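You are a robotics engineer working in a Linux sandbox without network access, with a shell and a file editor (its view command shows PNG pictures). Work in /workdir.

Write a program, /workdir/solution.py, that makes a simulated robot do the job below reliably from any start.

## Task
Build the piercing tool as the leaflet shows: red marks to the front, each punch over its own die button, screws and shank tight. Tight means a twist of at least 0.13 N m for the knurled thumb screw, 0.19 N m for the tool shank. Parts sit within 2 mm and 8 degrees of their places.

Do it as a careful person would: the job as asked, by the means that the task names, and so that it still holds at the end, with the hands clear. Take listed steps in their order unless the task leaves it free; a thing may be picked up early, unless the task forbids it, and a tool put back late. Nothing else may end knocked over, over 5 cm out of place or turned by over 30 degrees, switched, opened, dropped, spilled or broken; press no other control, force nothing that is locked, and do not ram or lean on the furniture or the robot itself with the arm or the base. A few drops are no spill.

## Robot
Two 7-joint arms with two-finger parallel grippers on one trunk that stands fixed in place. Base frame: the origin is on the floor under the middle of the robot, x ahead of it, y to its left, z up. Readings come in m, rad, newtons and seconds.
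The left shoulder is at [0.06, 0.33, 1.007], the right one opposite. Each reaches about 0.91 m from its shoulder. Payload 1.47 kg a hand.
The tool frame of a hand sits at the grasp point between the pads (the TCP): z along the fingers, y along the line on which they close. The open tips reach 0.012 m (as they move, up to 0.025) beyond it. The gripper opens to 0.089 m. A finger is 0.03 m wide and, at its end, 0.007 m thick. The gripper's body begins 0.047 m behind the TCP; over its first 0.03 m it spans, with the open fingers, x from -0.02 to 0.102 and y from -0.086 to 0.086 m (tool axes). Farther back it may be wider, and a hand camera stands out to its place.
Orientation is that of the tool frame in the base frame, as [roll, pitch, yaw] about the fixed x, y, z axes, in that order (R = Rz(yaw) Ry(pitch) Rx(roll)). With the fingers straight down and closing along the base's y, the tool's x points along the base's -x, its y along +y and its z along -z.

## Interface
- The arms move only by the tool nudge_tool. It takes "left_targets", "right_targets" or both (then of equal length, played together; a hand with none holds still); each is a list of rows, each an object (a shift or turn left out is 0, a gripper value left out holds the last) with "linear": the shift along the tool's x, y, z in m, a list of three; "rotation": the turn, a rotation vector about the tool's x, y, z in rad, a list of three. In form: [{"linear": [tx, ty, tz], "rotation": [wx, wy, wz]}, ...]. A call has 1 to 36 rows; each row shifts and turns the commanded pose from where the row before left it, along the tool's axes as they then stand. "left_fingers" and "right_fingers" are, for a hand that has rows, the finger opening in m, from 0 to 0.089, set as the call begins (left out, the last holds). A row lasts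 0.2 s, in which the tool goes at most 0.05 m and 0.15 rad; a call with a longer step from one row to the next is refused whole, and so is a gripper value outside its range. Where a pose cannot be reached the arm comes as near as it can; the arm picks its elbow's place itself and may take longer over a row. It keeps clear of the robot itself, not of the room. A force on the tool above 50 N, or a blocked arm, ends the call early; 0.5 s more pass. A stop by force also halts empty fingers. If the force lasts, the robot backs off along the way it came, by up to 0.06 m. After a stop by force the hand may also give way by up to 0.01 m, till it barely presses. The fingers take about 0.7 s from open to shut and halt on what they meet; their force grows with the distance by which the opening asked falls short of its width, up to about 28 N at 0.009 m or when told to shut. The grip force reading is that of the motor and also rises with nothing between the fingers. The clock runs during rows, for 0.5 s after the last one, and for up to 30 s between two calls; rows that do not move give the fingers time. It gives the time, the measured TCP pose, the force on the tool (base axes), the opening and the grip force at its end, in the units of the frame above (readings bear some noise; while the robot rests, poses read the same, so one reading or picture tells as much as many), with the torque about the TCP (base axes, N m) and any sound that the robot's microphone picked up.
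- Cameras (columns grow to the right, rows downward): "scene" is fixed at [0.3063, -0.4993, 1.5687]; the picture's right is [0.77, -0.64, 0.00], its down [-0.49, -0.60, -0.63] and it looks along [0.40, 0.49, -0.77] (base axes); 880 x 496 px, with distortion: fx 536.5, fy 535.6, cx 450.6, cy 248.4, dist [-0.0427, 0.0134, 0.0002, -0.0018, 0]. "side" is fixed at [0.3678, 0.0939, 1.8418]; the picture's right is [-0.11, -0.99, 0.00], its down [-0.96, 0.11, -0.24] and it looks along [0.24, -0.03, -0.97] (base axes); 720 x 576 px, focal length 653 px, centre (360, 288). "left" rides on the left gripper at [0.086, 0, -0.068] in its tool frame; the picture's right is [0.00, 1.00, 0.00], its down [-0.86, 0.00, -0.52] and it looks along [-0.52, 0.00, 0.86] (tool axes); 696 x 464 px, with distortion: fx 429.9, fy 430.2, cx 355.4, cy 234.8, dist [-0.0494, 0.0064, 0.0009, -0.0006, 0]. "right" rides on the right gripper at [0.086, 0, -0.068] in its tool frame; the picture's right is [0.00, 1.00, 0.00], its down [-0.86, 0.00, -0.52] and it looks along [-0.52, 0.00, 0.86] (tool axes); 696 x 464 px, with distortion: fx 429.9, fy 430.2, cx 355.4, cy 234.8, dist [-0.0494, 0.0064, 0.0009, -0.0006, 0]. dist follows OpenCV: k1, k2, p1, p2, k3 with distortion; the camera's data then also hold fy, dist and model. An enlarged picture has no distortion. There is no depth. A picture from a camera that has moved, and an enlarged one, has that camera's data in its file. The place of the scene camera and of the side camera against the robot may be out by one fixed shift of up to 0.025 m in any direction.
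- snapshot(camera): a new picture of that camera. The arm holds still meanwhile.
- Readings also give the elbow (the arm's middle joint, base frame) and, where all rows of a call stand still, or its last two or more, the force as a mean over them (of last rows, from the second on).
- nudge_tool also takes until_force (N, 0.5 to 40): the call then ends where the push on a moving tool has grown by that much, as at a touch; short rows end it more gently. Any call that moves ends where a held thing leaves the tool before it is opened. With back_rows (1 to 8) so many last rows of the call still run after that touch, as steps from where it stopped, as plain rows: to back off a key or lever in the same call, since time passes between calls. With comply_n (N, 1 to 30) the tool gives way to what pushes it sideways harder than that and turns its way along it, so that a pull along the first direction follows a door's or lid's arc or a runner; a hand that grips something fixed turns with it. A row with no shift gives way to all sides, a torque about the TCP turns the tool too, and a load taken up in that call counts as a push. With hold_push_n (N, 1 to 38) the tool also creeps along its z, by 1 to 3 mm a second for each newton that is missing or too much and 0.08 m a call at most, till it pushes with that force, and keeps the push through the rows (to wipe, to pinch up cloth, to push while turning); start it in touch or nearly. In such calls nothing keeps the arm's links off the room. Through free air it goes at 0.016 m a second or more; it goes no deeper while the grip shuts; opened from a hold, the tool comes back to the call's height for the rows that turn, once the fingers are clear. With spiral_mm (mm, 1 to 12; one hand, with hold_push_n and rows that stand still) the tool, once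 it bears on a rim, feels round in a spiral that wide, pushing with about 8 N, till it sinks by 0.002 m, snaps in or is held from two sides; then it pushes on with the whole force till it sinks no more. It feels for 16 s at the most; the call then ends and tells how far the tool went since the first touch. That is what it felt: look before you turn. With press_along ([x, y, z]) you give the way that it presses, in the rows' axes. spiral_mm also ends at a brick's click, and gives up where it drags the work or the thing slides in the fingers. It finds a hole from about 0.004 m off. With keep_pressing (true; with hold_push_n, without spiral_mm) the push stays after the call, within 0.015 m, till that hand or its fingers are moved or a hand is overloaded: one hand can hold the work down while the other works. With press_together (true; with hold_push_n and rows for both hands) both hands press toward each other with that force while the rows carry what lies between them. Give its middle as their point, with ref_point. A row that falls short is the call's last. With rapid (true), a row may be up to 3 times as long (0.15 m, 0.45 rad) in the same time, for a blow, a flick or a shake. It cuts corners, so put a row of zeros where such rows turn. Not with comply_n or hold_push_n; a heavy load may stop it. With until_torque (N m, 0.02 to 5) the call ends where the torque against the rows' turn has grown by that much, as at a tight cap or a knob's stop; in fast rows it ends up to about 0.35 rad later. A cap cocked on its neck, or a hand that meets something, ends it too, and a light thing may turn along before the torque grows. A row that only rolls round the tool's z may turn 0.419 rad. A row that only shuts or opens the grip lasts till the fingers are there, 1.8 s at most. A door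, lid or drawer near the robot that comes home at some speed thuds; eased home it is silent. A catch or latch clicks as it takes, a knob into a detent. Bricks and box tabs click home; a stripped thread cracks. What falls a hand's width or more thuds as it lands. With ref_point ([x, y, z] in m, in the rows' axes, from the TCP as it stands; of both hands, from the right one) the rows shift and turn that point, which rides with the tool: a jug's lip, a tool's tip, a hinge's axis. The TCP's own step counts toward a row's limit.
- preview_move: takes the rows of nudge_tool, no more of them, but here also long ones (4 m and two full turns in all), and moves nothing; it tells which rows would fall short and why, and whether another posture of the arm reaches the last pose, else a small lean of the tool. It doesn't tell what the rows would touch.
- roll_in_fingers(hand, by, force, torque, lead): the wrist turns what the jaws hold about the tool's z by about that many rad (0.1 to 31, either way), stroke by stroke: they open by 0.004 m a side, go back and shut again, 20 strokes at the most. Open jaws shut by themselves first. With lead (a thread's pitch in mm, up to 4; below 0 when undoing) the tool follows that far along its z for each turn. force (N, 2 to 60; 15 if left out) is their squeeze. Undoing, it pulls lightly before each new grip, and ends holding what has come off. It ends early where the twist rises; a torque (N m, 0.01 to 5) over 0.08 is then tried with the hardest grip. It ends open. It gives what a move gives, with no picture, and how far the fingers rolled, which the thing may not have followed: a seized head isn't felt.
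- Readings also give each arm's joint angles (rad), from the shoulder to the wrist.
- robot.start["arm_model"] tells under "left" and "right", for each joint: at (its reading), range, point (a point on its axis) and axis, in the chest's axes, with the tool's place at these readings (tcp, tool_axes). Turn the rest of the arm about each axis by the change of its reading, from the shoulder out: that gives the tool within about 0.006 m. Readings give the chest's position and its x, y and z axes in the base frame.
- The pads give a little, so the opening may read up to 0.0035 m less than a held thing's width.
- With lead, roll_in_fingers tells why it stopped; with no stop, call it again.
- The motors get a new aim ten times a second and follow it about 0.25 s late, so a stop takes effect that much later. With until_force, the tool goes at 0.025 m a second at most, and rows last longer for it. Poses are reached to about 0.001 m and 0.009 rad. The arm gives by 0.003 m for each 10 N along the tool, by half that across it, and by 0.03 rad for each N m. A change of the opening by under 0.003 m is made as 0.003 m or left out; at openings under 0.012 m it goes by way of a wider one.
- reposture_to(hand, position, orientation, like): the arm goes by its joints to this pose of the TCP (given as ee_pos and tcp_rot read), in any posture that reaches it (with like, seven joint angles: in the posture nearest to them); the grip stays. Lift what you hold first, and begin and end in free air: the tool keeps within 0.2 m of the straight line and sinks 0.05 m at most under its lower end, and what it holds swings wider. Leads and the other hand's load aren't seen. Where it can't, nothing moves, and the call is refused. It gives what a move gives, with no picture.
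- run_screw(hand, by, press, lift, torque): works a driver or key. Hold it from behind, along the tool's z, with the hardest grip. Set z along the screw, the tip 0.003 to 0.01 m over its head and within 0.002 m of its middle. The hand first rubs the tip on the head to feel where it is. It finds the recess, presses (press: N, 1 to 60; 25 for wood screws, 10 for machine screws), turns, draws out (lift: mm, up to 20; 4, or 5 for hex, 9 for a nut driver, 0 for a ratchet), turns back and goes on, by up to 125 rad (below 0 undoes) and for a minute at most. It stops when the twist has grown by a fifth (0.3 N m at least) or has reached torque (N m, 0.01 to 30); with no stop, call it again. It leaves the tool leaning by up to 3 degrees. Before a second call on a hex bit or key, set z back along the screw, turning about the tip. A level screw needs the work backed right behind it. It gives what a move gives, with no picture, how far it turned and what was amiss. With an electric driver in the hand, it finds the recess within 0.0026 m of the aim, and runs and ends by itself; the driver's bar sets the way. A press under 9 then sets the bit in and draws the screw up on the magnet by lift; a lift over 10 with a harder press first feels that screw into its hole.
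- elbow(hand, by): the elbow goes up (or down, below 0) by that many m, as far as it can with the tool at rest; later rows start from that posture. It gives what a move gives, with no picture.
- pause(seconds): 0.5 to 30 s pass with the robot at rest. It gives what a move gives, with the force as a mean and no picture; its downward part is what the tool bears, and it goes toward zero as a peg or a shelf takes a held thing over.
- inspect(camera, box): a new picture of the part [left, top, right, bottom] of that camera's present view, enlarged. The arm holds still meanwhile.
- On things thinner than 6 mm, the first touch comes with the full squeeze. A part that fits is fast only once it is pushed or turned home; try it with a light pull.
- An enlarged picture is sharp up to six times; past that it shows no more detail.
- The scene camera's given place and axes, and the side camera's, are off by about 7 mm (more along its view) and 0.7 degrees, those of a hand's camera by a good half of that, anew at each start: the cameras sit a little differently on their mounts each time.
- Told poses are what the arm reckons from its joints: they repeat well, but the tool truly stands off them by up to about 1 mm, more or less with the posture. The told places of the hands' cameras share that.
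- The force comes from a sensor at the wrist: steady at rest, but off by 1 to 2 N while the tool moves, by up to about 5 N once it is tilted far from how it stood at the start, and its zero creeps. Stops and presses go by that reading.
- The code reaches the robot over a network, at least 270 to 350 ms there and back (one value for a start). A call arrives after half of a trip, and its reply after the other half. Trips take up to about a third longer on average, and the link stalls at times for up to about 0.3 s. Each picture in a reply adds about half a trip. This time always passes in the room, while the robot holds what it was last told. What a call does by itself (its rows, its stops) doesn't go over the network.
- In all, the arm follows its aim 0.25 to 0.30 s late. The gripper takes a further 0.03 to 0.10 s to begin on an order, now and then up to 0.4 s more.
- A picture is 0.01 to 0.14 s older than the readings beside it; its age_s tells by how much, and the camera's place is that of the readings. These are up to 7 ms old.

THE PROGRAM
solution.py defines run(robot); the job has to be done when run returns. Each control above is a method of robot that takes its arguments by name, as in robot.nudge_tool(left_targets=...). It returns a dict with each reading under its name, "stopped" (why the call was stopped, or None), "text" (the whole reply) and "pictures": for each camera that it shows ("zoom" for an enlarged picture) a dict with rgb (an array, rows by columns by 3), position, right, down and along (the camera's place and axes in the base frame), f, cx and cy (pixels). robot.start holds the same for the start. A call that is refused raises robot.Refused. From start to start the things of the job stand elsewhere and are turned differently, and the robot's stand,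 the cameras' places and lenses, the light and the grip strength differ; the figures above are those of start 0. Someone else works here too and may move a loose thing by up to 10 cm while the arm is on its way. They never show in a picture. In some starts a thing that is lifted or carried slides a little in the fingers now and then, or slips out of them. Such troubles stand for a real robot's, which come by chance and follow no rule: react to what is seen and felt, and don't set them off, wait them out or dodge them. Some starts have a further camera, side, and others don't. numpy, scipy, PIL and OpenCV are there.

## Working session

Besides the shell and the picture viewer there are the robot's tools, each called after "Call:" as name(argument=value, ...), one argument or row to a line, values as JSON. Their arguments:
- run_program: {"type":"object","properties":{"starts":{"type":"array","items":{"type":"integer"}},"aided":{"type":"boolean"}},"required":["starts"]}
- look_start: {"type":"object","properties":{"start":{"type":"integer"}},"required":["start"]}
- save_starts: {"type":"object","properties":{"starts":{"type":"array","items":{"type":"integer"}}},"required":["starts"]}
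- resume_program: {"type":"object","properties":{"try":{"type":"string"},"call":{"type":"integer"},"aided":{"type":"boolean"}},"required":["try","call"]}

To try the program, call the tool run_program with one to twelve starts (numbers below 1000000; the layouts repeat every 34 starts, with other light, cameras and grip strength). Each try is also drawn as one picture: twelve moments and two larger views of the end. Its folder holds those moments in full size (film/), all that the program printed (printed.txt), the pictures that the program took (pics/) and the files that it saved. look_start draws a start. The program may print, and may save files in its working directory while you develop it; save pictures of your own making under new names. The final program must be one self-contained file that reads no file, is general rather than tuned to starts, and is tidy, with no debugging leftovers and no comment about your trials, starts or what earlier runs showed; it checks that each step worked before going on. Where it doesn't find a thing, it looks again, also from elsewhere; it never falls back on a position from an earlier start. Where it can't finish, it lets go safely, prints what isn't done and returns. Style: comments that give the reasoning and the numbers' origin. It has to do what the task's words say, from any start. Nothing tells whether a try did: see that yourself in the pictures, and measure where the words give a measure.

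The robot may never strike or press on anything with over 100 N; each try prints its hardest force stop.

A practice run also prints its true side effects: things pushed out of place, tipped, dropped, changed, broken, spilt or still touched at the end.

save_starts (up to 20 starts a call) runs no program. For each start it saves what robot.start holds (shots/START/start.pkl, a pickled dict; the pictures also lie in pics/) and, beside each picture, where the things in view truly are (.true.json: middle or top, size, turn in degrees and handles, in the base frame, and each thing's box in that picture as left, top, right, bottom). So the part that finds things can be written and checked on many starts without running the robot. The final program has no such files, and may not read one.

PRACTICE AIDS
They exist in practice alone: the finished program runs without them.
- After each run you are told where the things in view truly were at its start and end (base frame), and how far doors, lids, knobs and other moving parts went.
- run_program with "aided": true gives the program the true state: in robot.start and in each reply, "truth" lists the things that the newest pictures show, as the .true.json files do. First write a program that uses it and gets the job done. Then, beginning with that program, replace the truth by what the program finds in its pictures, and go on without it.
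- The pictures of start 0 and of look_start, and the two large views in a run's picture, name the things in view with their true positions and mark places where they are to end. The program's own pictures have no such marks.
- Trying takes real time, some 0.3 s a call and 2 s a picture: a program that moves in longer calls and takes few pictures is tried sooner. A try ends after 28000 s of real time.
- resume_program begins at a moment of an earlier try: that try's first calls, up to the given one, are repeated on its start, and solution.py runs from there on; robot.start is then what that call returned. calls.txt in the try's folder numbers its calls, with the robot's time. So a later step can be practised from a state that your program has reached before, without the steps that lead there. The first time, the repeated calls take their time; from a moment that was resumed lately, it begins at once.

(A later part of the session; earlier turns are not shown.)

```bash
cd /workdir && cat src/a_geometry.py src/b_parts.py
```

```text
"""Build the piercing tool as the leaflet shows it.

Both hand cameras map the table and are calibrated on the tool's base. Things are found
by fitting the edges of their known shapes to the pictures. Then, part by part in the
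leaflet's order, the program
  - chooses an arm and a grip that has room at both ends; if there is none, it first pushes
    or drags the part to a better place, or sets it down on the way for a new grip,
  - measures the part in the hand and its place in one picture, and lowers it by feel,
  - checks that it sits right, squares it up if it has play, and tightens it if it has a thread.
A part that has been moved, has slipped or has fallen is looked for and taken up anew.

Lengths are in m and angles in rad, unless mm or degrees are named.
"""
from collections import namedtuple
from contextlib import suppress
from copy import copy
from itertools import islice, product

import cv2
import numpy as np
from scipy import fft, ndimage
from scipy.optimize import least_squares
from scipy.spatial.transform import Rotation

MM = 0.001
DEG = np.pi / 180
EX, EY, EZ = np.eye(3)


class Trouble(Exception):
    """A step did not work out as planned."""


# ---------------------------------------------------------------- geometry
# A pose is a 4 x 4 matrix; stacks of poses have leading axes.

def turn(vector):
    return Rotation.from_rotvec(vector).as_matrix()


def turn_vector(matrix):
    return Rotation.from_matrix(matrix).as_rotvec()


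def pose(place=(0, 0, 0), axes=np.eye(3)):
    place, axes = np.asarray(place, float), np.asarray(axes, float)
    result = np.zeros(np.broadcast_shapes(place.shape[:-1], axes.shape[:-2]) + (4, 4))
    result[..., :3, :3], result[..., :3, 3], result[..., 3, 3] = axes, place, 1
    return result


def at_mm(x=0, y=0, z=0, yaw=0):
    return pose(np.array([x, y, z]) * MM, turn(EZ * yaw))


def inverse(frame):
    axes = np.swapaxes(frame[..., :3, :3], -1, -2)
    return pose(-(axes @ frame[..., :3, 3:])[..., 0], axes)


def carry(frame, points):
    """Points given in a frame, in the coordinates that the frame is given in."""
    return np.asarray(points) @ frame[:3, :3].T + frame[:3, 3]


def shifted(frame, shift):
    result = frame.copy()
    result[..., :3, 3] += shift
    return result


def turned_about(frame, point, vector):
    axes = turn(vector)
    return pose(point - axes @ point, axes) @ frame


def unit(vectors):
    return vectors / (np.linalg.norm(vectors, axis=-1, keepdims=True) + 1e-12)


def wrap(angle, period=2 * np.pi):
    return (angle + period / 2) % period - period / 2


def yaw_of(frame):
    return np.arctan2(frame[..., 1, 0], frame[..., 0, 0])


def tilt_of(frame):
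    return np.arccos(np.clip(frame[..., 2, 2], -1, 1))


def on_floor(frame, height):
    """The level pose under a frame, at that height."""
    return pose([*frame[:2, 3], height], turn(yaw_of(frame) * EZ))


def changed(frame, change):
    """A pose shifted along and turned about its own axes by six numbers."""
    return frame @ pose(change[:3], turn(change[3:]))


def difference(one, other):
    """The six numbers that change one pose into the other."""
    step = inverse(one) @ other
    return np.r_[step[:3, 3], turn_vector(step[:3, :3])]


def spread_in(frame, doubt):
    """Doubts along and about the axes that a frame is given in, as a covariance in its own."""
    back = inverse(frame)
    axes = back[:3, :3]
    adjoint = np.block([[axes, np.cross(back[:3, 3], axes.T).T], [np.zeros((3, 3)), axes]])
    return adjoint @ np.diag(np.square(doubt)) @ adjoint.T


def spread_about(frame, point, doubt):
    """The same for doubts about a point of the frame's own."""
    return spread_in(shifted(frame, -carry(frame, point)), doubt)


def apart(one, other):
    """Distance and angle between two poses."""
    return np.linalg.norm(difference(one, other).reshape(2, 3), axis=1)


def leaning(azimuth, lean):
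    """Tool axes with the fingers down, leaning toward azimuth, the camera on that side."""
    azimuth, lean = np.broadcast_arrays(azimuth, lean)
    out = np.stack([np.cos(azimuth), np.sin(azimuth), 0 * azimuth], -1)
    cos, sin = np.cos(lean)[..., None], np.sin(lean)[..., None]
    x, z = cos * out + sin * EZ, sin * out - cos * EZ
    return np.stack([x, np.cross(z, x), z], -1)


class Solid:
    """A box, or a cylinder about its z, for clearances and lines of sight."""

    def __init__(self, frame, half, round_=False):
        self.frame, self.half, self.round = frame, np.asarray(half, float), round_

    def moved(self, frame):
        return Solid(frame @ self.frame, self.half, self.round)

    def distance(self, points):
        local = np.abs((points - self.frame[:3, 3]) @ self.frame[:3, :3])
        if self.round:
            local = np.stack([np.hypot(local[..., 0], local[..., 1]), local[..., 2]], -1)
        over = local - (self.half[1:] if self.round else self.half)
        return np.linalg.norm(np.maximum(over, 0), axis=-1) + np.minimum(over.max(-1), 0)

    def cut(self, starts, rays, grow=0.0):
        """At what share of their length rays enter and leave the solid, grown by that much."""
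        start = (starts - self.frame[:3, 3]) @ self.frame[:3, :3]
        ray = rays @ self.frame[:3, :3] + 1e-9
        half = self.half + grow
        one, other = (-half - start) / ray, (half - start) / ray
        enter, leave = np.minimum(one, other).max(-1), np.maximum(one, other).min(-1)
        if self.round:
            start, ray = start[..., :2], ray[..., :2]
            square = (ray ** 2).sum(-1)
            middle = -(ray * start).sum(-1) / square
            spread = middle ** 2 - ((start ** 2).sum(-1) - half[0] ** 2) / square
            spread = np.where(spread > 0, np.sqrt(np.abs(spread)), -np.inf)
            enter, leave = np.maximum(enter, middle - spread), np.minimum(leave, middle + spread)
        return enter, leave

    def hides(self, eye, points, grow):
        enter, leave = self.cut(eye, points - eye, grow)
        return np.maximum(enter, 0) < np.minimum(leave, 1)

    def surface(self, spacing):
        """Points all over the solid's surface."""
        least = 3 if self.round else 2
        lines = [np.linspace(-h, h, max(least, int(np.ceil(2 * h / spacing)) + 1)) for h in self.half]
        grid = np.stack(np.meshgrid(*lines, indexing='ij'), -1).reshape(-1, 3)
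        grid = grid[(np.abs(grid) > self.half - 1e-9).any(1)]
        if self.round:
            flat = grid[:, :2]
            flat *= (np.abs(flat).max(1) / (np.linalg.norm(flat, axis=1) + 1e-12))[:, None]
        return carry(self.frame, grid)


def box(x, y, z):
    """A box between pairs of limits in mm."""
    limits = np.array([x, y, z], float) * MM
    return Solid(pose(limits.mean(1)), np.abs(limits[:, 1] - limits[:, 0]) / 2)


def post(diameter, z, x=0, y=0):
    """An upright cylinder; measures in mm."""
    half = np.array([diameter, diameter, z[1] - z[0]]) * MM / 2
    return Solid(at_mm(x, y, (z[0] + z[1]) / 2), half, True)


class Relief:
    """The height of all that stands on the table, on a grid of 1 mm.

    What lies above the relief can be reached, and left again, straight from above.
    """
    CORNER, SIZE = np.array([0.25, -0.75]), np.array([900, 1500])

    def __init__(self, solids, floor):
        heights = np.full(self.SIZE, floor, np.float32)
        for solid in solids:
            middle = solid.frame[:2, 3] - self.CORNER
            extent = np.abs(solid.frame[:2, :3]) @ solid.half
            low, high = np.clip(np.array([middle - extent, middle + extent]) / MM + [[0], [2]],
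                                0, self.SIZE).astype(int)
            cells = np.moveaxis(np.mgrid[low[0]:high[0], low[1]:high[1]], 0, -1)
            enter, leave = solid.cut(np.insert(cells * MM + self.CORNER, 2, 0, -1), EZ)
            patch = heights[low[0]:high[0], low[1]:high[1]]
            np.maximum(patch, np.where(enter < leave, leave, floor), out=patch)
        self.widened = {0: heights}

    def ground(self, x, y):
        """The height at these places of what is broad enough to bear a small part."""
        broad = cv2.morphologyEx(self.widened[0], cv2.MORPH_OPEN, np.ones((21, 21)))
        cells = [((value - start) / MM).astype(np.float32) for value, start in zip((x, y), self.CORNER)]
        return cv2.remap(broad, cells[1], cells[0], cv2.INTER_NEAREST, borderMode=cv2.BORDER_REPLICATE)

    def rise(self, frames, points, clearance):
        """How far each frame must rise for its points to clear all within so many mm sideways."""
        if clearance not in self.widened:
            # A square and a diamond together widen by a regular octagon.
            square = round(0.41 * clearance)
            heights = cv2.dilate(self.widened[0], np.ones((2 * square + 1,) * 2))
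            self.widened[clearance] = cv2.dilate(
                heights, cv2.getStructuringElement(cv2.MORPH_CROSS, (3, 3)), iterations=clearance - square)
        grid = (shifted(frames, -np.r_[self.CORNER, 0]).reshape(-1, 4, 4)[:, :3] / MM).astype(np.float32)
        points = np.insert(points, 3, 1, 1).T.astype(np.float32)
        result = np.zeros(len(grid))
        for first in range(0, len(grid), 100):
            x, y, z = np.swapaxes(grid[first:first + 100] @ points, 0, 1)
            under = cv2.remap(self.widened[clearance], y, x, cv2.INTER_NEAREST, borderMode=cv2.BORDER_REPLICATE)
            result[first:first + 100] = (under - z * MM).max(1)
        return result.reshape(frames.shape[:-2])


# ---------------------------------------------------------------- the parts
# Measures are in mm, taken from enlarged pictures of the parts. In the frame of
# a part x runs to the right and y to the rear as the leaflet shows it; the
# origin is the middle of its underside (of the top face for the base and the tray).

def circle(diameter, x=0, y=0):
    angles = np.linspace(0, 2 * np.pi, 48, endpoint=False)
    return np.stack([np.cos(angles), np.sin(angles)], 1) * diameter / 2 + [x, y]


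def chamfered(length, width, chamfer, x=0):
    a, b, c = length / 2, width / 2, chamfer
    half = np.array([[a, c - b], [a, b - c], [a - c, b], [c - a, b]])
    return np.vstack([half, -half]) + [x, 0]


def flatted(diameter, flat, x=0):
    """A circle with a flat at its front, as the die buttons and their seats have."""
    points = circle(diameter, x)
    points[:, 1] = np.maximum(points[:, 1], -flat)
    return points


def profile(kind, play, x=0):
    """The cutting profile of a punch, widened all round by play."""
    corners, radius = {'round': ([[0, 0]], 5), 'oblong': ([[0, 3], [0, -3]], 3),
                       'square': ([[4, 4], [-4, 4], [-4, -4], [4, -4]], 0.5),
                       'triangular': ([[0, 4.3], [-4.2, -3.2], [4.2, -3.2]], 0.8)}[kind]
    points = (np.array(corners)[:, None] + circle(2 * (radius + play))).reshape(-1, 2)
    return cv2.convexHull(points.astype(np.float32))[:, 0] + np.array([x, 0.0])


def straight_sides(outline):
    """The ends of an outline's straight sides."""
    sides = np.stack([outline, np.roll(outline, 1, 0)], 1)
    return list(sides[np.linalg.norm(sides[:, 0] - sides[:, 1], axis=1) > 4])


def ribbed(diameter, heights, upright):
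    """Points and directions of the ribs on a round wall: a knurl's upright ones, or a spring's coils."""
    points = np.vstack([np.insert(circle(diameter)[::2], 2, z, 1) for z in heights]) * MM
    return points, np.tile(EZ, (len(points), 1)) if upright else unit(np.cross(EZ, points))


RED, WARM, GREY, BLUE, BLACK = range(5)


class Shape:
    """What a thing looks like and the room that it takes.

    loops: (outline, height) of level edges, the top one first. walls: (outline, low, high)
    of upright walls, which show their two sides and the near half of their lower edge.
    mark: the middle of the red mark. hue: the colour of its top, and of its walls.
    lines: the ends of short, straight edges on the top, which tell how it is turned.
    grain: ribs, whose direction is known but not their place.
    """

    def __init__(self, solids, loops, walls=(), mark=None, hue=GREY, lines=(), grain=()):
        self.solids, self.walls, self.hue, self.grain = solids, walls, hue, grain
        self.lines = [np.insert(ends, 2, loops[0][1], 1) * MM for ends in lines]
        self.mark = None if mark is None else (mark + np.outer([-3, 0, 3], EX)) * MM
        points, tangents, index = [], [], []
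        for number, (corners, z) in enumerate(list(loops) + [wall[:2] for wall in walls]):
            closed = np.vstack([corners, corners[:1]])
            run = np.r_[0, np.cumsum(np.linalg.norm(np.diff(closed, axis=0), axis=1))]
            # Long outlines are sampled more thinly, so that the holes keep their say.
            count = int(np.clip(run[-1] / 1.5, 24, 130))
            where = (np.arange(count) + 0.5) * run[-1] / count
            on = [np.stack([np.interp(where + ahead, run, closed[:, 0]),
                            np.interp(where + ahead, run, closed[:, 1]), 0 * where + z], 1)
                  for ahead in (0, -0.3, 0.3)]
            points.append(on[0] * MM)
            tangents.append(unit(on[2] - on[1]))
            index.append(np.full(count, number))
        self.points, self.tangents, self.loop = map(np.concatenate, (points, tangents, index))
        self.under = self.loop >= len(loops)
        self.hull = np.vstack([solid.surface(np.inf) for solid in solids])
        self.skin = np.vstack([solid.surface(8 * MM) for solid in solids])
        self.middle = (self.hull.min(0) + self.hull.max(0)) / 2
        # Points that show its colour: a small part may be seen from any side.
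        rim = self.loop == 0
        self.face = (0.3 * self.middle + 0.7 * self.skin if walls else
                     self.points[rim] + 3 * MM * np.cross(EZ, self.tangents[rim]))

    def edges(self, eye):
        """Points, directions and loop numbers of the edges that are turned to the eye."""
        facing = (np.cross(self.tangents, EZ) * (eye - self.points)).sum(1) > 0
        keep = ~self.under | facing | (eye[2] < self.points[:, 2])
        points, tangents, loops = [self.points[keep]], [self.tangents[keep]], [self.loop[keep]]
        for number, (corners, low, high) in enumerate(self.walls):
            sight = (corners - eye[:2] / MM) @ [1, 1j]
            angles = np.angle(sight / sight.mean())
            if np.ptp(angles) < 2:
                heights = np.arange(low + 0.7, high, 1.4)
                for corner in corners[[angles.argmin(), angles.argmax()]]:
                    points.append((np.r_[corner, 0] + heights[:, None] * EZ) * MM)
                    tangents.append(np.tile(EZ, (len(heights), 1)))
                    loops.append(np.full(len(heights), -1 - number))
        return np.vstack(points), np.vstack(tangents), np.concatenate(loops)


STATIONS = {'round': -43, 'square': -20, 'oblong': 20, 'triangular': 43}
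DOWEL_HOLES = [(-31, -19), (49, 19)]
SCREW_HOLES = [(-31, 19), (31, -19)]
PILLARS = [-78, 78]
PILLAR_HEIGHT = 100
BASE_HEIGHT = 22
TRAY_HEIGHT = 24


def plate(length, width, height, chamfer, holes, marked=True, solids=(), loops=(), hue=GREY):
    faces = [(outline, height) for outline in [chamfered(length, width, chamfer)] + holes]
    body = box((-length / 2, length / 2), (-width / 2, width / 2), (0, height))
    return Shape([body, *solids], faces + list(loops),
                 mark=(-47, 2.5 - width / 2, height) if marked else None, hue=hue)


def fixing_holes(dowel=8.7, screw=7):
    return [circle(dowel, *at) for at in DOWEL_HOLES] + [circle(screw, *at) for at in SCREW_HOLES]


def stand(length, width, rail_x, rail_length):
    """A board with two rails, on which plates wait."""
    rails = [box((x - 4, x + 4), (-rail_length / 2, rail_length / 2), (6, 18)) for x in (-rail_x, rail_x)]
    return Shape([box((-length / 2, length / 2), (-width / 2, width / 2), (0, 6))] + rails,
                 [(chamfered(length, width, 4), 6)]
                 + [(chamfered(8, rail_length, 0.1, x), 18) for x in (-rail_x, rail_x)], hue=WARM)


BASE = Shape(
    [box((-100, 100), (-50, 50), (-BASE_HEIGHT, 0)), box((-122, 122), (-12, 12), (-BASE_HEIGHT, -6))]
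    + [post(14, (0, PILLAR_HEIGHT), x) for x in PILLARS],
    [(outline, 0) for outline in [chamfered(200, 100, 8)] + fixing_holes(8.2, 6.7) + [circle(14, x) for x in PILLARS]]
    + [(circle(10.2, x), PILLAR_HEIGHT) for x in PILLARS], mark=(-47, -47.5, 0))
PACKING = plate(116, 56, 6, 2, fixing_holes(8.8, 7.1) + [circle(13.5, x) for x in STATIONS.values()])
DIE = plate(116, 56, 13, 2, fixing_holes() + [flatted(18.7, 7.3, x) for x in STATIONS.values()])
STRIPPER = plate(116, 56, 12, 2, fixing_holes() + [profile(k, 0.75, x) for k, x in STATIONS.items()],
                 hue=WARM)
HOLDER = plate(190, 46, 12, 6,
               [circle(14.5, x) for x in PILLARS] + [profile(k, 0.3, x) for k, x in STATIONS.items()],
               solids=[post(10, (12, 34))], loops=[(circle(9), 34)])
BACKING = plate(190, 36, 8, 6, [circle(15.3, x) for x in PILLARS] + [circle(11.4)], marked=False)
RACK = stand(116, 336, 39, 326)
STAND = stand(120, 60, 41, 46)

DOWEL = Shape([post(8, (2, 45)), post(6, (0, 47))], [(circle(6), 47), (circle(8), 45), (circle(6), 0)],
              [(circle(8), 2, 45)])
SCREW = Shape([post(19.3, (36, 52)), post(6, (0, 36))], [(circle(19.3), 52)],
              [(circle(19.3), 36, 52), (circle(6), 1.5, 36)], hue=BLACK)
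# The top coil shows its outline at the middle of the wire, which stands 2.5 mm higher.
SPRING = Shape([post(25.6, (0, 53.5)), post(1, (53.5, 56), -10), post(1, (53.5, 56), 10)],
               [(circle(25.6), 53.5), (circle(16), 53.5)], [(circle(25.6), 2.5, 53.5)],
               hue=WARM, grain=[ribbed(25.6, range(5, 55, 5), False)])
# Its lower end is knurled and has the threaded hole.
SHANK = Shape([post(25, (0, 38.5)), post(21, (38.5, 42))], [(circle(21), 42), (circle(10), 0)],
              [(circle(25), 0, 11), (circle(25), 11, 38.5)], grain=[ribbed(25, range(2, 11, 2), True)])
COLOURS = dict(zip(STATIONS, (GREY, WARM, BLUE, BLACK)))
# A button's lower end is stepped.
BUTTONS = {kind: Shape([post(17.4, (1.5, 13), y=0.3), post(14, (0, 13))],
                       [(flatted(17.8, 6.9), 13), (profile(kind, 0.5), 13),
                        (flatted(16.2, 6.1), 0), (profile(kind, 0.7), 0)], [(flatted(18, 7), 1.5, 13)],
                       hue=hue, lines=[[(-4.8, -6.9), (4.8, -6.9)]] + straight_sides(profile(kind, 0.6)))
           for kind, hue in COLOURS.items()}
PUNCHES = {kind: Shape([post(15.9, (44, 51.2)), post(6, (0, 44)), post(14.4, (51.2, 52))],
                       [(circle(14.4), 52), (circle(15.9), 51.2)],
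                       [(circle(15.9), 44, 51.2), (profile(kind, 0), 1.5, 44)], hue=hue)
           for kind, hue in COLOURS.items()}

# Where the small parts wait on the tray; the long ones stand 18 mm deep in holes.
COLUMNS = [-75, -25, 25, 75]
TRAY_PLACES = {
    **{f'{kind} die button': (x, -110, 0) for kind, x in zip(STATIONS, COLUMNS)},
    **{f'{kind} punch': (x, -50, -18) for kind, x in zip(STATIONS, COLUMNS)},
    'left dowel pin': (-75, 5, -18), 'right dowel pin': (-25, 5, -18),
    'left thumb screw': (25, 5, -18), 'right thumb screw': (75, 5, -18),
    'left die spring': (-75, 65, 0), 'right die spring': (-17, 65, 0), 'tool shank': (40, 65, 0)}
TRAY = Shape([box((-100, 100), (-140, 140), (-TRAY_HEIGHT, 0))], [(chamfered(200, 280, 4), 0)])
# The leaflet is known by its foot; it leans back by 29 degrees.
LEAFLET = Shape([box((-225, 225), (0, 100), (0, 310)).moved(pose(axes=turn(-29 * DEG * EX)))],
                [(np.array([[-213, 0], [213, 0]]), 0)])
LEAFLET.face = np.linspace([-0.213, 0.008, 0], [0.213, 0.008, 0], 40)


# ---------------------------------------------------------------- the hand
OPEN = 0.089


def tip_reach(gap):
    """How far the fingertips are beyond the TCP: they swing on links of 55 mm."""
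    return (np.sqrt(55 ** 2 - (gap / MM / 2 - 9) ** 2) - 30) * MM


def finger_solids(gap):
    """The fingers and their links in the tool's frame, as the other hand's camera shows them."""
    inner, tip = gap / MM / 2, tip_reach(gap) / MM
    elbow = 59 + 0.38 * (gap / MM - 18) - inner
    pieces = [(15.2, (-0.2, 3), (-42, 0.3)), (16.3, (2, 7), (-42, -1)), (10, (7, 14), (-42, -4)),
              (9, (14, 20), (-45, -22)), (15, (2, 18), (-65, -37)), (8, (14, 32), (-68, -45)),
              (8, (30, elbow), (-90, -55))]
    return [box((-x, x), side * np.add(y, inner), np.add(z, tip)) for x, y, z in pieces for side in (-1, 1)]


# The two edges of each open pad that the hand camera sees against the room, in a
# frame between the pads with y toward the tips.
PADS = Shape([box((-15, 15), (-19, 19), (z, 1.06 * z)) for z in (-44.45, 44.45)],
             [(np.array(edge), z) for z in (-44.45, 44.45) for edge in ([[-15, 2], [-15, 16]], [[-12, 19], [12, 19]])])
PADS_ON_TOOL = pose(EZ * (tip_reach(OPEN) - 19 * MM), turn(EX * np.pi / 2))
# The gripper's body, its plug, the camera and the wrist, whose knuckle may stand to any side.
HAND_BODY = [box((-23, 31), (-53, 53), (-75, -44)), box((-38, 38), (-53, 53), (-150, -75)),
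             box((-59, -30), (-19, 19), (-118, -76)), box((68, 106), (-15, 15), (-110, -60)),
             post(100, (-200, -150)), post(240, (-295, -200))]
BODY_POINTS = np.vstack([solid.surface(22 * MM if solid.round else 11 * MM) for solid in HAND_BODY])


def hand_points(*gaps):
    """Points all over the hand, closer together than the thinnest obstacle, with the fingers at each gap."""
    return np.vstack([BODY_POINTS] + [solid.surface(7 * MM) for gap in gaps for solid in finger_solids(gap)])
```

```bash
cd /workdir && cat src/c_vision.py
```

```text
# ---------------------------------------------------------------- vision
# How far a first guess may be off, along (m) and about (rad) the thing's own axes.
FREE = (0.03, 0.03, 0.03, 0.5, 0.5, 0.5)
LEVEL = (0.03, 0.03, 0.03, 1e-4, 1e-4, 0.5)
# Widths of the search for edges (mm), round by round, from a rough and from a good guess.
SEARCH = (3, 3, 2, 2, 1.4, 1, 0.7, 0.5, 0.35, 0.3, 0.3)
REFINE = (1, 0.7, 0.5, 0.35, 0.25, 0.2, 0.2)


class View:
    """One picture with the camera that took it."""

    def __init__(self, picture, tool, mount, gap):
        self.tool, self.mount, self.gap = tool, mount, gap
        self.fingers = [solid.moved(tool) for solid in finger_solids(gap)]
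        self.focal = np.array([picture['f'], picture.get('fy', picture['f'])])
        self.centre = np.array([picture['cx'], picture['cy']]) - 0.5
        self.lens = picture.get('dist', [0] * 5)
        self.rgb = picture['rgb'].astype(np.float32)
        # Edges are judged on a log scale, so that shade and exposure matter little;
        # the offset keeps the grain of dark areas down.
        self.tone = np.log(cv2.GaussianBlur(self.rgb, (0, 0), 0.8) + 25)

    @property
    def camera(self):
        return self.tool @ self.mount

    def project(self, points):
        local = carry(inverse(self.camera), points)
        x, y = np.moveaxis(local[..., :2] / np.maximum(local[..., 2:], 1e-3), -1, 0)
        k1, k2, p1, p2, k3 = self.lens
        r2 = np.minimum(x * x + y * y, 2)
        scale = 1 + r2 * (k1 + r2 * (k2 + r2 * k3))
        bent = np.stack([x * scale + 2 * p1 * x * y + p2 * (r2 + 2 * x * x),
                         y * scale + 2 * p2 * x * y + p1 * (r2 + 2 * y * y)], -1)
        return bent * self.focal + self.centre

    def sees(self, points, hidden_by=()):
        """Which points lie in the picture with nothing known in front of them."""
        pixels, eye = self.project(points), self.camera[:3, 3]
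        seen = ((pixels > 3) & (pixels < np.array(self.rgb.shape[1::-1]) - 4)).all(-1)
        for solid in hidden_by:
            seen &= ~solid.hides(eye, points, -0.2 * MM)
        return seen

    def colours(self, points):
        return sample(self.rgb, self.project(points)[None])[0]


def sample(image, pixels):
    pixels = pixels.astype(np.float32)
    return cv2.remap(image, pixels[..., 0], pixels[..., 1], cv2.INTER_LINEAR,
                     borderMode=cv2.BORDER_REPLICATE)


def measure_edges(view, shape, frame, blur, hidden_by=()):
    """Look to either side of each visible edge point for the picture's edge.

    Returns the points, the directions across the line of sight in which they were
    searched, the distances to the edges found (m), how plain these are (0 to 1) and
    the loops that the points belong to.
    """
    eye = view.camera[:3, 3]
    points, tangents, loops = shape.edges(carry(inverse(frame), eye))
    points, tangents = carry(frame, points), tangents @ frame[:3, :3].T
    seen = view.sees(points, [s.moved(frame) for s in shape.solids] + list(hidden_by))
    points, tangents = points[seen], tangents[seen]
    across = unit(np.cross(tangents, points - eye))
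    if not len(points):
        return points, across, np.zeros(0), np.zeros(0), loops[seen]
    pixel = np.median(np.linalg.norm(points - eye, axis=1)) / view.focal[0]
    blur = max(blur, pixel)
    step = max(0.7 * pixel, blur / 6)
    offsets = np.arange(-np.ceil(3 * blur / step), np.ceil(3 * blur / step) + 1) * step
    borders = np.r_[offsets - step / 2, offsets[-1] + step / 2]
    lines = points[:, None] + borders[:, None] * across[:, None]
    tones = sum(sample(view.tone, view.project(lines + along * tangents[:, None]))
                for along in np.array([-1, 0, 1]) * max(1.5 * pixel, 0.3 * MM)) / 3
    # Change of tone over about the width of a sharp edge.
    change = np.linalg.norm(np.diff(tones, axis=1), axis=2) * max(1, 2.5 * pixel / step)
    # Peaks count, and a faint edge nearly as much as a strong one beside it.
    crest = (change / (ndimage.maximum_filter1d(change, 5, axis=1) + 1e-9)) ** 4
    plain = crest * change ** 2 / (change ** 2 + 0.15 ** 2)
    votes = plain * np.exp(-0.5 * (offsets / blur) ** 2)
    found = (votes ** 2 @ offsets) / ((votes ** 2).sum(1) + 1e-12)
    return points, across, found, votes.max(1), loops[seen]


# support: the share of the edge points that were found. surplus: how many more were found than missed.
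# spread: the covariance of the pose in its own axes.
Fit = namedtuple('Fit', 'frame support surplus spread')


def fit(views, shape, frame, blurs, doubt=FREE, hidden_by=()):
    """Move a shape till its edges lie on those of the pictures.

    blurs: the widths of the search (mm), round by round. doubt: how far off the first
    guess may be along and about its own axes, or the covariance of that.
    """
    spread = np.diag(np.square(doubt)) if np.ndim(doubt) == 1 else doubt
    result, prior, state = Fit(frame, 0.0, 0.0, spread), np.linalg.inv(spread), np.zeros(6)
    for blur in np.asarray(blurs) * MM:
        measured = [measure_edges(view, shape, frame, blur, view.fingers + list(hidden_by)) for view in views]
        points, across, found, plain, _ = map(np.concatenate, zip(*measured))
        if len(found) < 12:
            break
        rows = np.hstack([across @ frame[:3, :3], np.cross(points - frame[:3, 3], across) @ frame[:3, :3]])
        change = np.zeros(6)
        for _ in range(4):
            # Neighbouring points share their errors, so each counts as if it were 2 blurs off.
            weight = plain / (1 + ((found - rows @ change) / (0.5 * blur)) ** 2) / (2 * blur) ** 2
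            spread = np.linalg.inv((rows.T * weight) @ rows + prior)
            change = spread @ ((rows.T * weight) @ found - prior @ state)
        state += change
        frame = changed(frame, change)
        result = Fit(frame, plain.mean(), (2 * plain - 1).sum(), spread)
    return result


def fit_around(view, shape, frame, doubt, hidden_by):
    """A fine fit from guesses up to 3 mm to any side, since long edges alone would hold a wrong one in place."""
    shifts = [np.array([x, y, 0]) * MM for x, y in product((0, -3, -1.5, 1.5, 3), repeat=2)]
    fits = [fit([view], shape, frame @ pose(shift), SEARCH[4:] + (0.2,), doubt, hidden_by) for shift in shifts]
    # Points are counted, as their share also grows where a wrong shift hides the telling ones.
    # The count varies by about 6 by chance, and only more than that speaks against the first guess.
    return max(fits, key=lambda found: found.surplus + 6 * (found is fits[0]) - apart(frame, found.frame)[0] / MM)


def turned_to_lines(view, shape, frame):
    """A frame turned about its z till the shape's lines, each averaged along its length, look sharpest."""
    frames = [frame @ at_mm(yaw=yaw) for yaw in np.arange(-15, 15, 0.5) * DEG]
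    total = 0
    for start, end in shape.lines:
        across = np.outer(np.arange(-0.6, 0.6, 0.07) * MM, unit(np.cross(EZ, end - start)))
        strip = np.linspace(start, end, 29)[2:-2, None] + across
        tones = np.array([sample(view.tone, view.project(carry(turned, strip))).mean(0) for turned in frames])
        sharpness = (np.diff(tones, axis=1) ** 2).sum((1, 2)) + 1e-9
        total += sharpness / sharpness.mean()
    return frames[np.argmax(total)] if shape.lines else frame


def fit_near(view, shape, frame):
    """The best fit from guesses all round a frame, as a camera may be 10 mm off its place; or None.

    A true fit finds 0.7 to 0.95 of the edges, one that has slipped along the long ones about half.
    """
    if shape is PADS:
        view = copy(view)
        view.fingers = []
    fits = []
    for shift in sorted(product(range(-12, 13, 6), repeat=3), key=np.linalg.norm):
        fits.append(fit([view], shape, frame @ at_mm(*shift), SEARCH, (0.01,) * 3 + (0.02,) * 3))
        if fits[-1].support > 0.8:
            break
    return max((found for found in fits if found.support > 0.5), key=lambda found: found.support, default=None)


def shift_to_pads(view):
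    """The view, with its camera shifted on the tool, in place, till it shows the open pads where they are."""
    pads = view.tool @ PADS_ON_TOOL
    found = fit_near(view, PADS, pads)
    if found:
        view.mount[:3, 3] += (pads - found.frame)[:3, 3] @ view.tool[:3, :3]
    return view


def calibrate(views, base):
    """Find where the camera of these views sits on its tool, in place, and return the base's pose.

    Each view shows the level base from another side, and the open pads at their known
    place. Told poses are off by up to 1 mm and bevels blur the base's size, hence its
    distance, so every sighting is allowed that much for itself.
    """
    mount, sightings = views[0].mount, []
    for view, shape in product(views, (BASE, PADS)):
        found = fit_near(view, shape, base if shape is BASE else view.tool @ PADS_ON_TOOL)
        if found:
            sight = np.r_[carry(inverse(found.frame), view.camera[:3, 3]), 0, 0, 0] * 0.008
            slack = np.diag(np.square([0.5 * MM] * 3 + [DEG, DEG, 0.1 * DEG if shape is BASE else DEG]))
            weigh = np.linalg.cholesky(np.linalg.inv(found.spread + slack + np.outer(sight, sight))).T
            sightings.append((view.tool, inverse(view.camera) @ found.frame, shape is BASE, weigh))
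    if sum(is_base for _, _, is_base, _ in sightings) < 2:
        raise Trouble('the base cannot be made out from close by')

    def poses(state):
        return changed(mount, state[:6]), changed(base, np.insert(state[6:], 3, [0, 0]))

    def misses(state):
        camera, place = poses(state)
        return np.concatenate([state[:6] / np.repeat([5 * MM, DEG], 3)] + [
            weigh @ difference(tool @ camera @ seen, place if is_base else tool @ PADS_ON_TOOL)
            for tool, seen, is_base, weigh in sightings])
    mount[:], base = poses(least_squares(misses, np.zeros(10), loss='soft_l1', x_scale=MM).x)
    return base


def likeness(views, shape, frame, hidden_by=(), least=0.3, lenience=0.5):
    """How well the pictures bear out a shape at a pose, from 0 to 1.

    Every loop counts alike, since the plates differ only in some of their holes. A marked
    plate must show red at its mark. least: the share of the edges that must be in sight.
    lenience: the share of the face that may have another colour than its own.
    """
    edges, tints = [], {shape.hue: [], RED: []}
    for view in views:
        screens = view.fingers + list(hidden_by)
        edges.append(measure_edges(view, shape, frame, 0.6 * MM, screens)[3:])
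        for hue, points in ((shape.hue, shape.face), (RED, shape.mark)):
            if hue is not None and points is not None:
                points = carry(frame, points)
                tints[hue] += list(hues(view.colours(points))[view.sees(points, screens), hue])
    plain, loops = map(np.concatenate, zip(*edges))
    if len(plain) < max(least * (~shape.under).sum(), 12):
        return 0.0
    numbers, counts = np.unique(loops, return_counts=True)
    score = np.average([plain[loops == number].mean() for number in numbers], weights=np.minimum(counts, 16))
    return score * np.prod([min(1, lenience + np.mean(tint)) for tint in tints.values() if tint])


def hues(rgb):
    """How RED, WARM (brass, brown board), GREY, BLUE and BLACK colours are; the green table is none of these."""
    red, green, blue = np.moveaxis(np.log(rgb + 10), -1, 0)
    warm = np.clip((red - blue - 0.3) / 0.2, 0, 1)
    grey = np.clip((0.18 - green + (red + blue) / 2) / 0.1, 0, 1) * (1 - warm)
    return np.clip(np.stack([(red - green - 1.2 * np.abs(green - blue) - 0.2) / 0.3, warm, grey,
                             (blue - red - 0.35) / 0.2, grey * np.clip((100 - rgb.max(-1)) / 30, 0, 1)], -1), 0, 1)


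class Plan:
    """Pictures redrawn as one map of the table, each spot from its steepest view.

    The map is true for what lies at one height, or that far above a relief. around: a
    spot to draw a small, fine map of from one picture, in which slanted sight is allowed for.
    """

    def __init__(self, views, height, relief=None, hidden_by=(), around=None):
        if around is None:
            self.cell, self.sight = 2 * MM, 100 * EZ
            x, y = np.meshgrid(np.arange(420, 1080) * MM, np.arange(-540, 700) * MM)
        else:
            self.cell, self.sight = 0.8 * MM, views[0].camera[:3, 3] - np.r_[around, height]
            x, y = np.meshgrid(*np.add.outer(around, np.arange(-140, 140) * self.cell / 2))
        fine = np.stack([x, y, height + (relief.ground(x, y) if relief else 0 * x)], -1)
        self.points = (fine[::2, ::2] + fine[1::2, 1::2]) / 2
        layers, steepest = np.zeros(self.points.shape[:2] + (7,), np.float32), np.zeros(self.points.shape[:2])
        for view in views:
            # Edges are taken at twice the map's grain, with their direction as a doubled angle.
            pixels = view.project(fine)
            tone = sample(view.tone, pixels)
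            slope = cv2.Sobel(tone, -1, 1, 0) / 4 + 1j * cv2.Sobel(tone, -1, 0, 1) / 4
            edge = (slope ** 2).sum(2)
            edge = edge / (np.abs(edge) + 0.09 ** 2)
            drawn = cv2.resize(np.dstack([edge.real, edge.imag, sample(view.rgb, pixels)]).astype(np.float32),
                               None, fx=0.5, fy=0.5, interpolation=cv2.INTER_AREA)
            steep = unit(view.camera[:3, 3] - self.points)[..., 2]
            better = steep > steepest
            better[better] = view.sees(self.points[better])
            better[better] = view.sees(self.points[better], view.fingers + list(hidden_by))
            steepest[better], layers[better] = steep[better], np.hstack([drawn[better, :2], hues(drawn[better, 2:])])
        layers[..., 2 + RED] = cv2.dilate(layers[..., 2 + RED], np.ones((3, 3)))
        self.size = [2 * fft.next_fast_len(length // 2 + 25, True) for length in steepest.shape]
        self.spectra = fft.rfft2(np.moveaxis(cv2.GaussianBlur(layers, (0, 0), 0.7), 2, 0), self.size)

    def scores(self, shape, frame):
        """How well a shape suits each cell of the map, at a pose that is given from that cell."""
        def on_map(vectors):
            return vectors[:, :2] - vectors[:, 2:] * self.sight[:2] / self.sight[2]

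        def cells(points):
            return np.rint(self.size[::-1] / np.array(2) - on_map(carry(frame, points)) / self.cell).astype(np.int32)

        def dots(points, weights):
            pattern = np.zeros(self.size, np.float32)
            np.add.at(pattern, tuple((cells(points)[:, ::-1] % self.size).T), weights / len(points))
            return pattern
        eye = carry(inverse(frame), self.sight)
        points, tangents = map(np.vstack, zip(shape.edges(eye)[:2], *shape.grain))
        seen = ~np.any([solid.hides(eye, points, -0.2 * MM) for solid in shape.solids], 0)
        ways = on_map(tangents[seen] @ frame[:3, :3].T) @ [1, 1j]
        edge = -np.exp(2j * np.angle(ways)) * np.abs(ways) / np.abs(ways).mean()
        patterns = {0: dots(points[seen], edge.real), 1: dots(points[seen], edge.imag)}
        if shape.walls:
            # A small part has its colour all over, and what is round it has not; but much else is grey.
            body = np.zeros(self.size, np.uint8)
            for corners, *heights in shape.walls:
                ends = np.vstack([np.insert(corners, 2, z, 1) for z in heights]) * MM
                cv2.fillConvexPoly(body, cv2.convexHull(cells(ends)), 1)
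            ring = cv2.dilate(body, np.ones((3, 3)), iterations=round(4 * MM / self.cell)) - body
            patterns[2 + shape.hue] = np.float32(0.4 * (shape.hue != GREY) * (body / body.sum() - ring / ring.sum()))
        else:
            patterns[2 + shape.hue] = dots(shape.face, 0.3)
        if shape.mark is not None:
            patterns[2 + RED] = dots(shape.mark, 0.15)
        scores = fft.irfft2(sum(self.spectra[layer] * fft.rfft2(patterns[layer]) for layer in patterns), self.size)
        return fft.ifftshift(scores)[:self.points.shape[0], :self.points.shape[1]]


def matches(plans, shape, yaws, count, posture=None):
    """The likeliest poses of a shape on maps of one area. posture: from the map, which else cuts its top."""
    posture = pose(-shape.points[0] * EZ) if posture is None else posture
    found, best = [], []
    for frame in pose(axes=turn(np.outer(yaws * DEG, EZ))) @ posture:
        scores = sum(plan.scores(shape, frame) for plan in plans)
        for _ in range(max(3, count // 3)):
            _, score, _, cell = cv2.minMaxLoc(scores)
            cv2.circle(scores, cell, 8, -9, -1)
            found.append((score, shifted(frame, plans[0].points[cell[1], cell[0]])))
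    for _, frame in sorted(found, key=lambda match: -match[0]):
        if len(best) < count and all(np.any(apart(frame, other) > (5 * plans[0].cell, 20 * DEG)) for other in best):
            best.append(frame)
    return best
```

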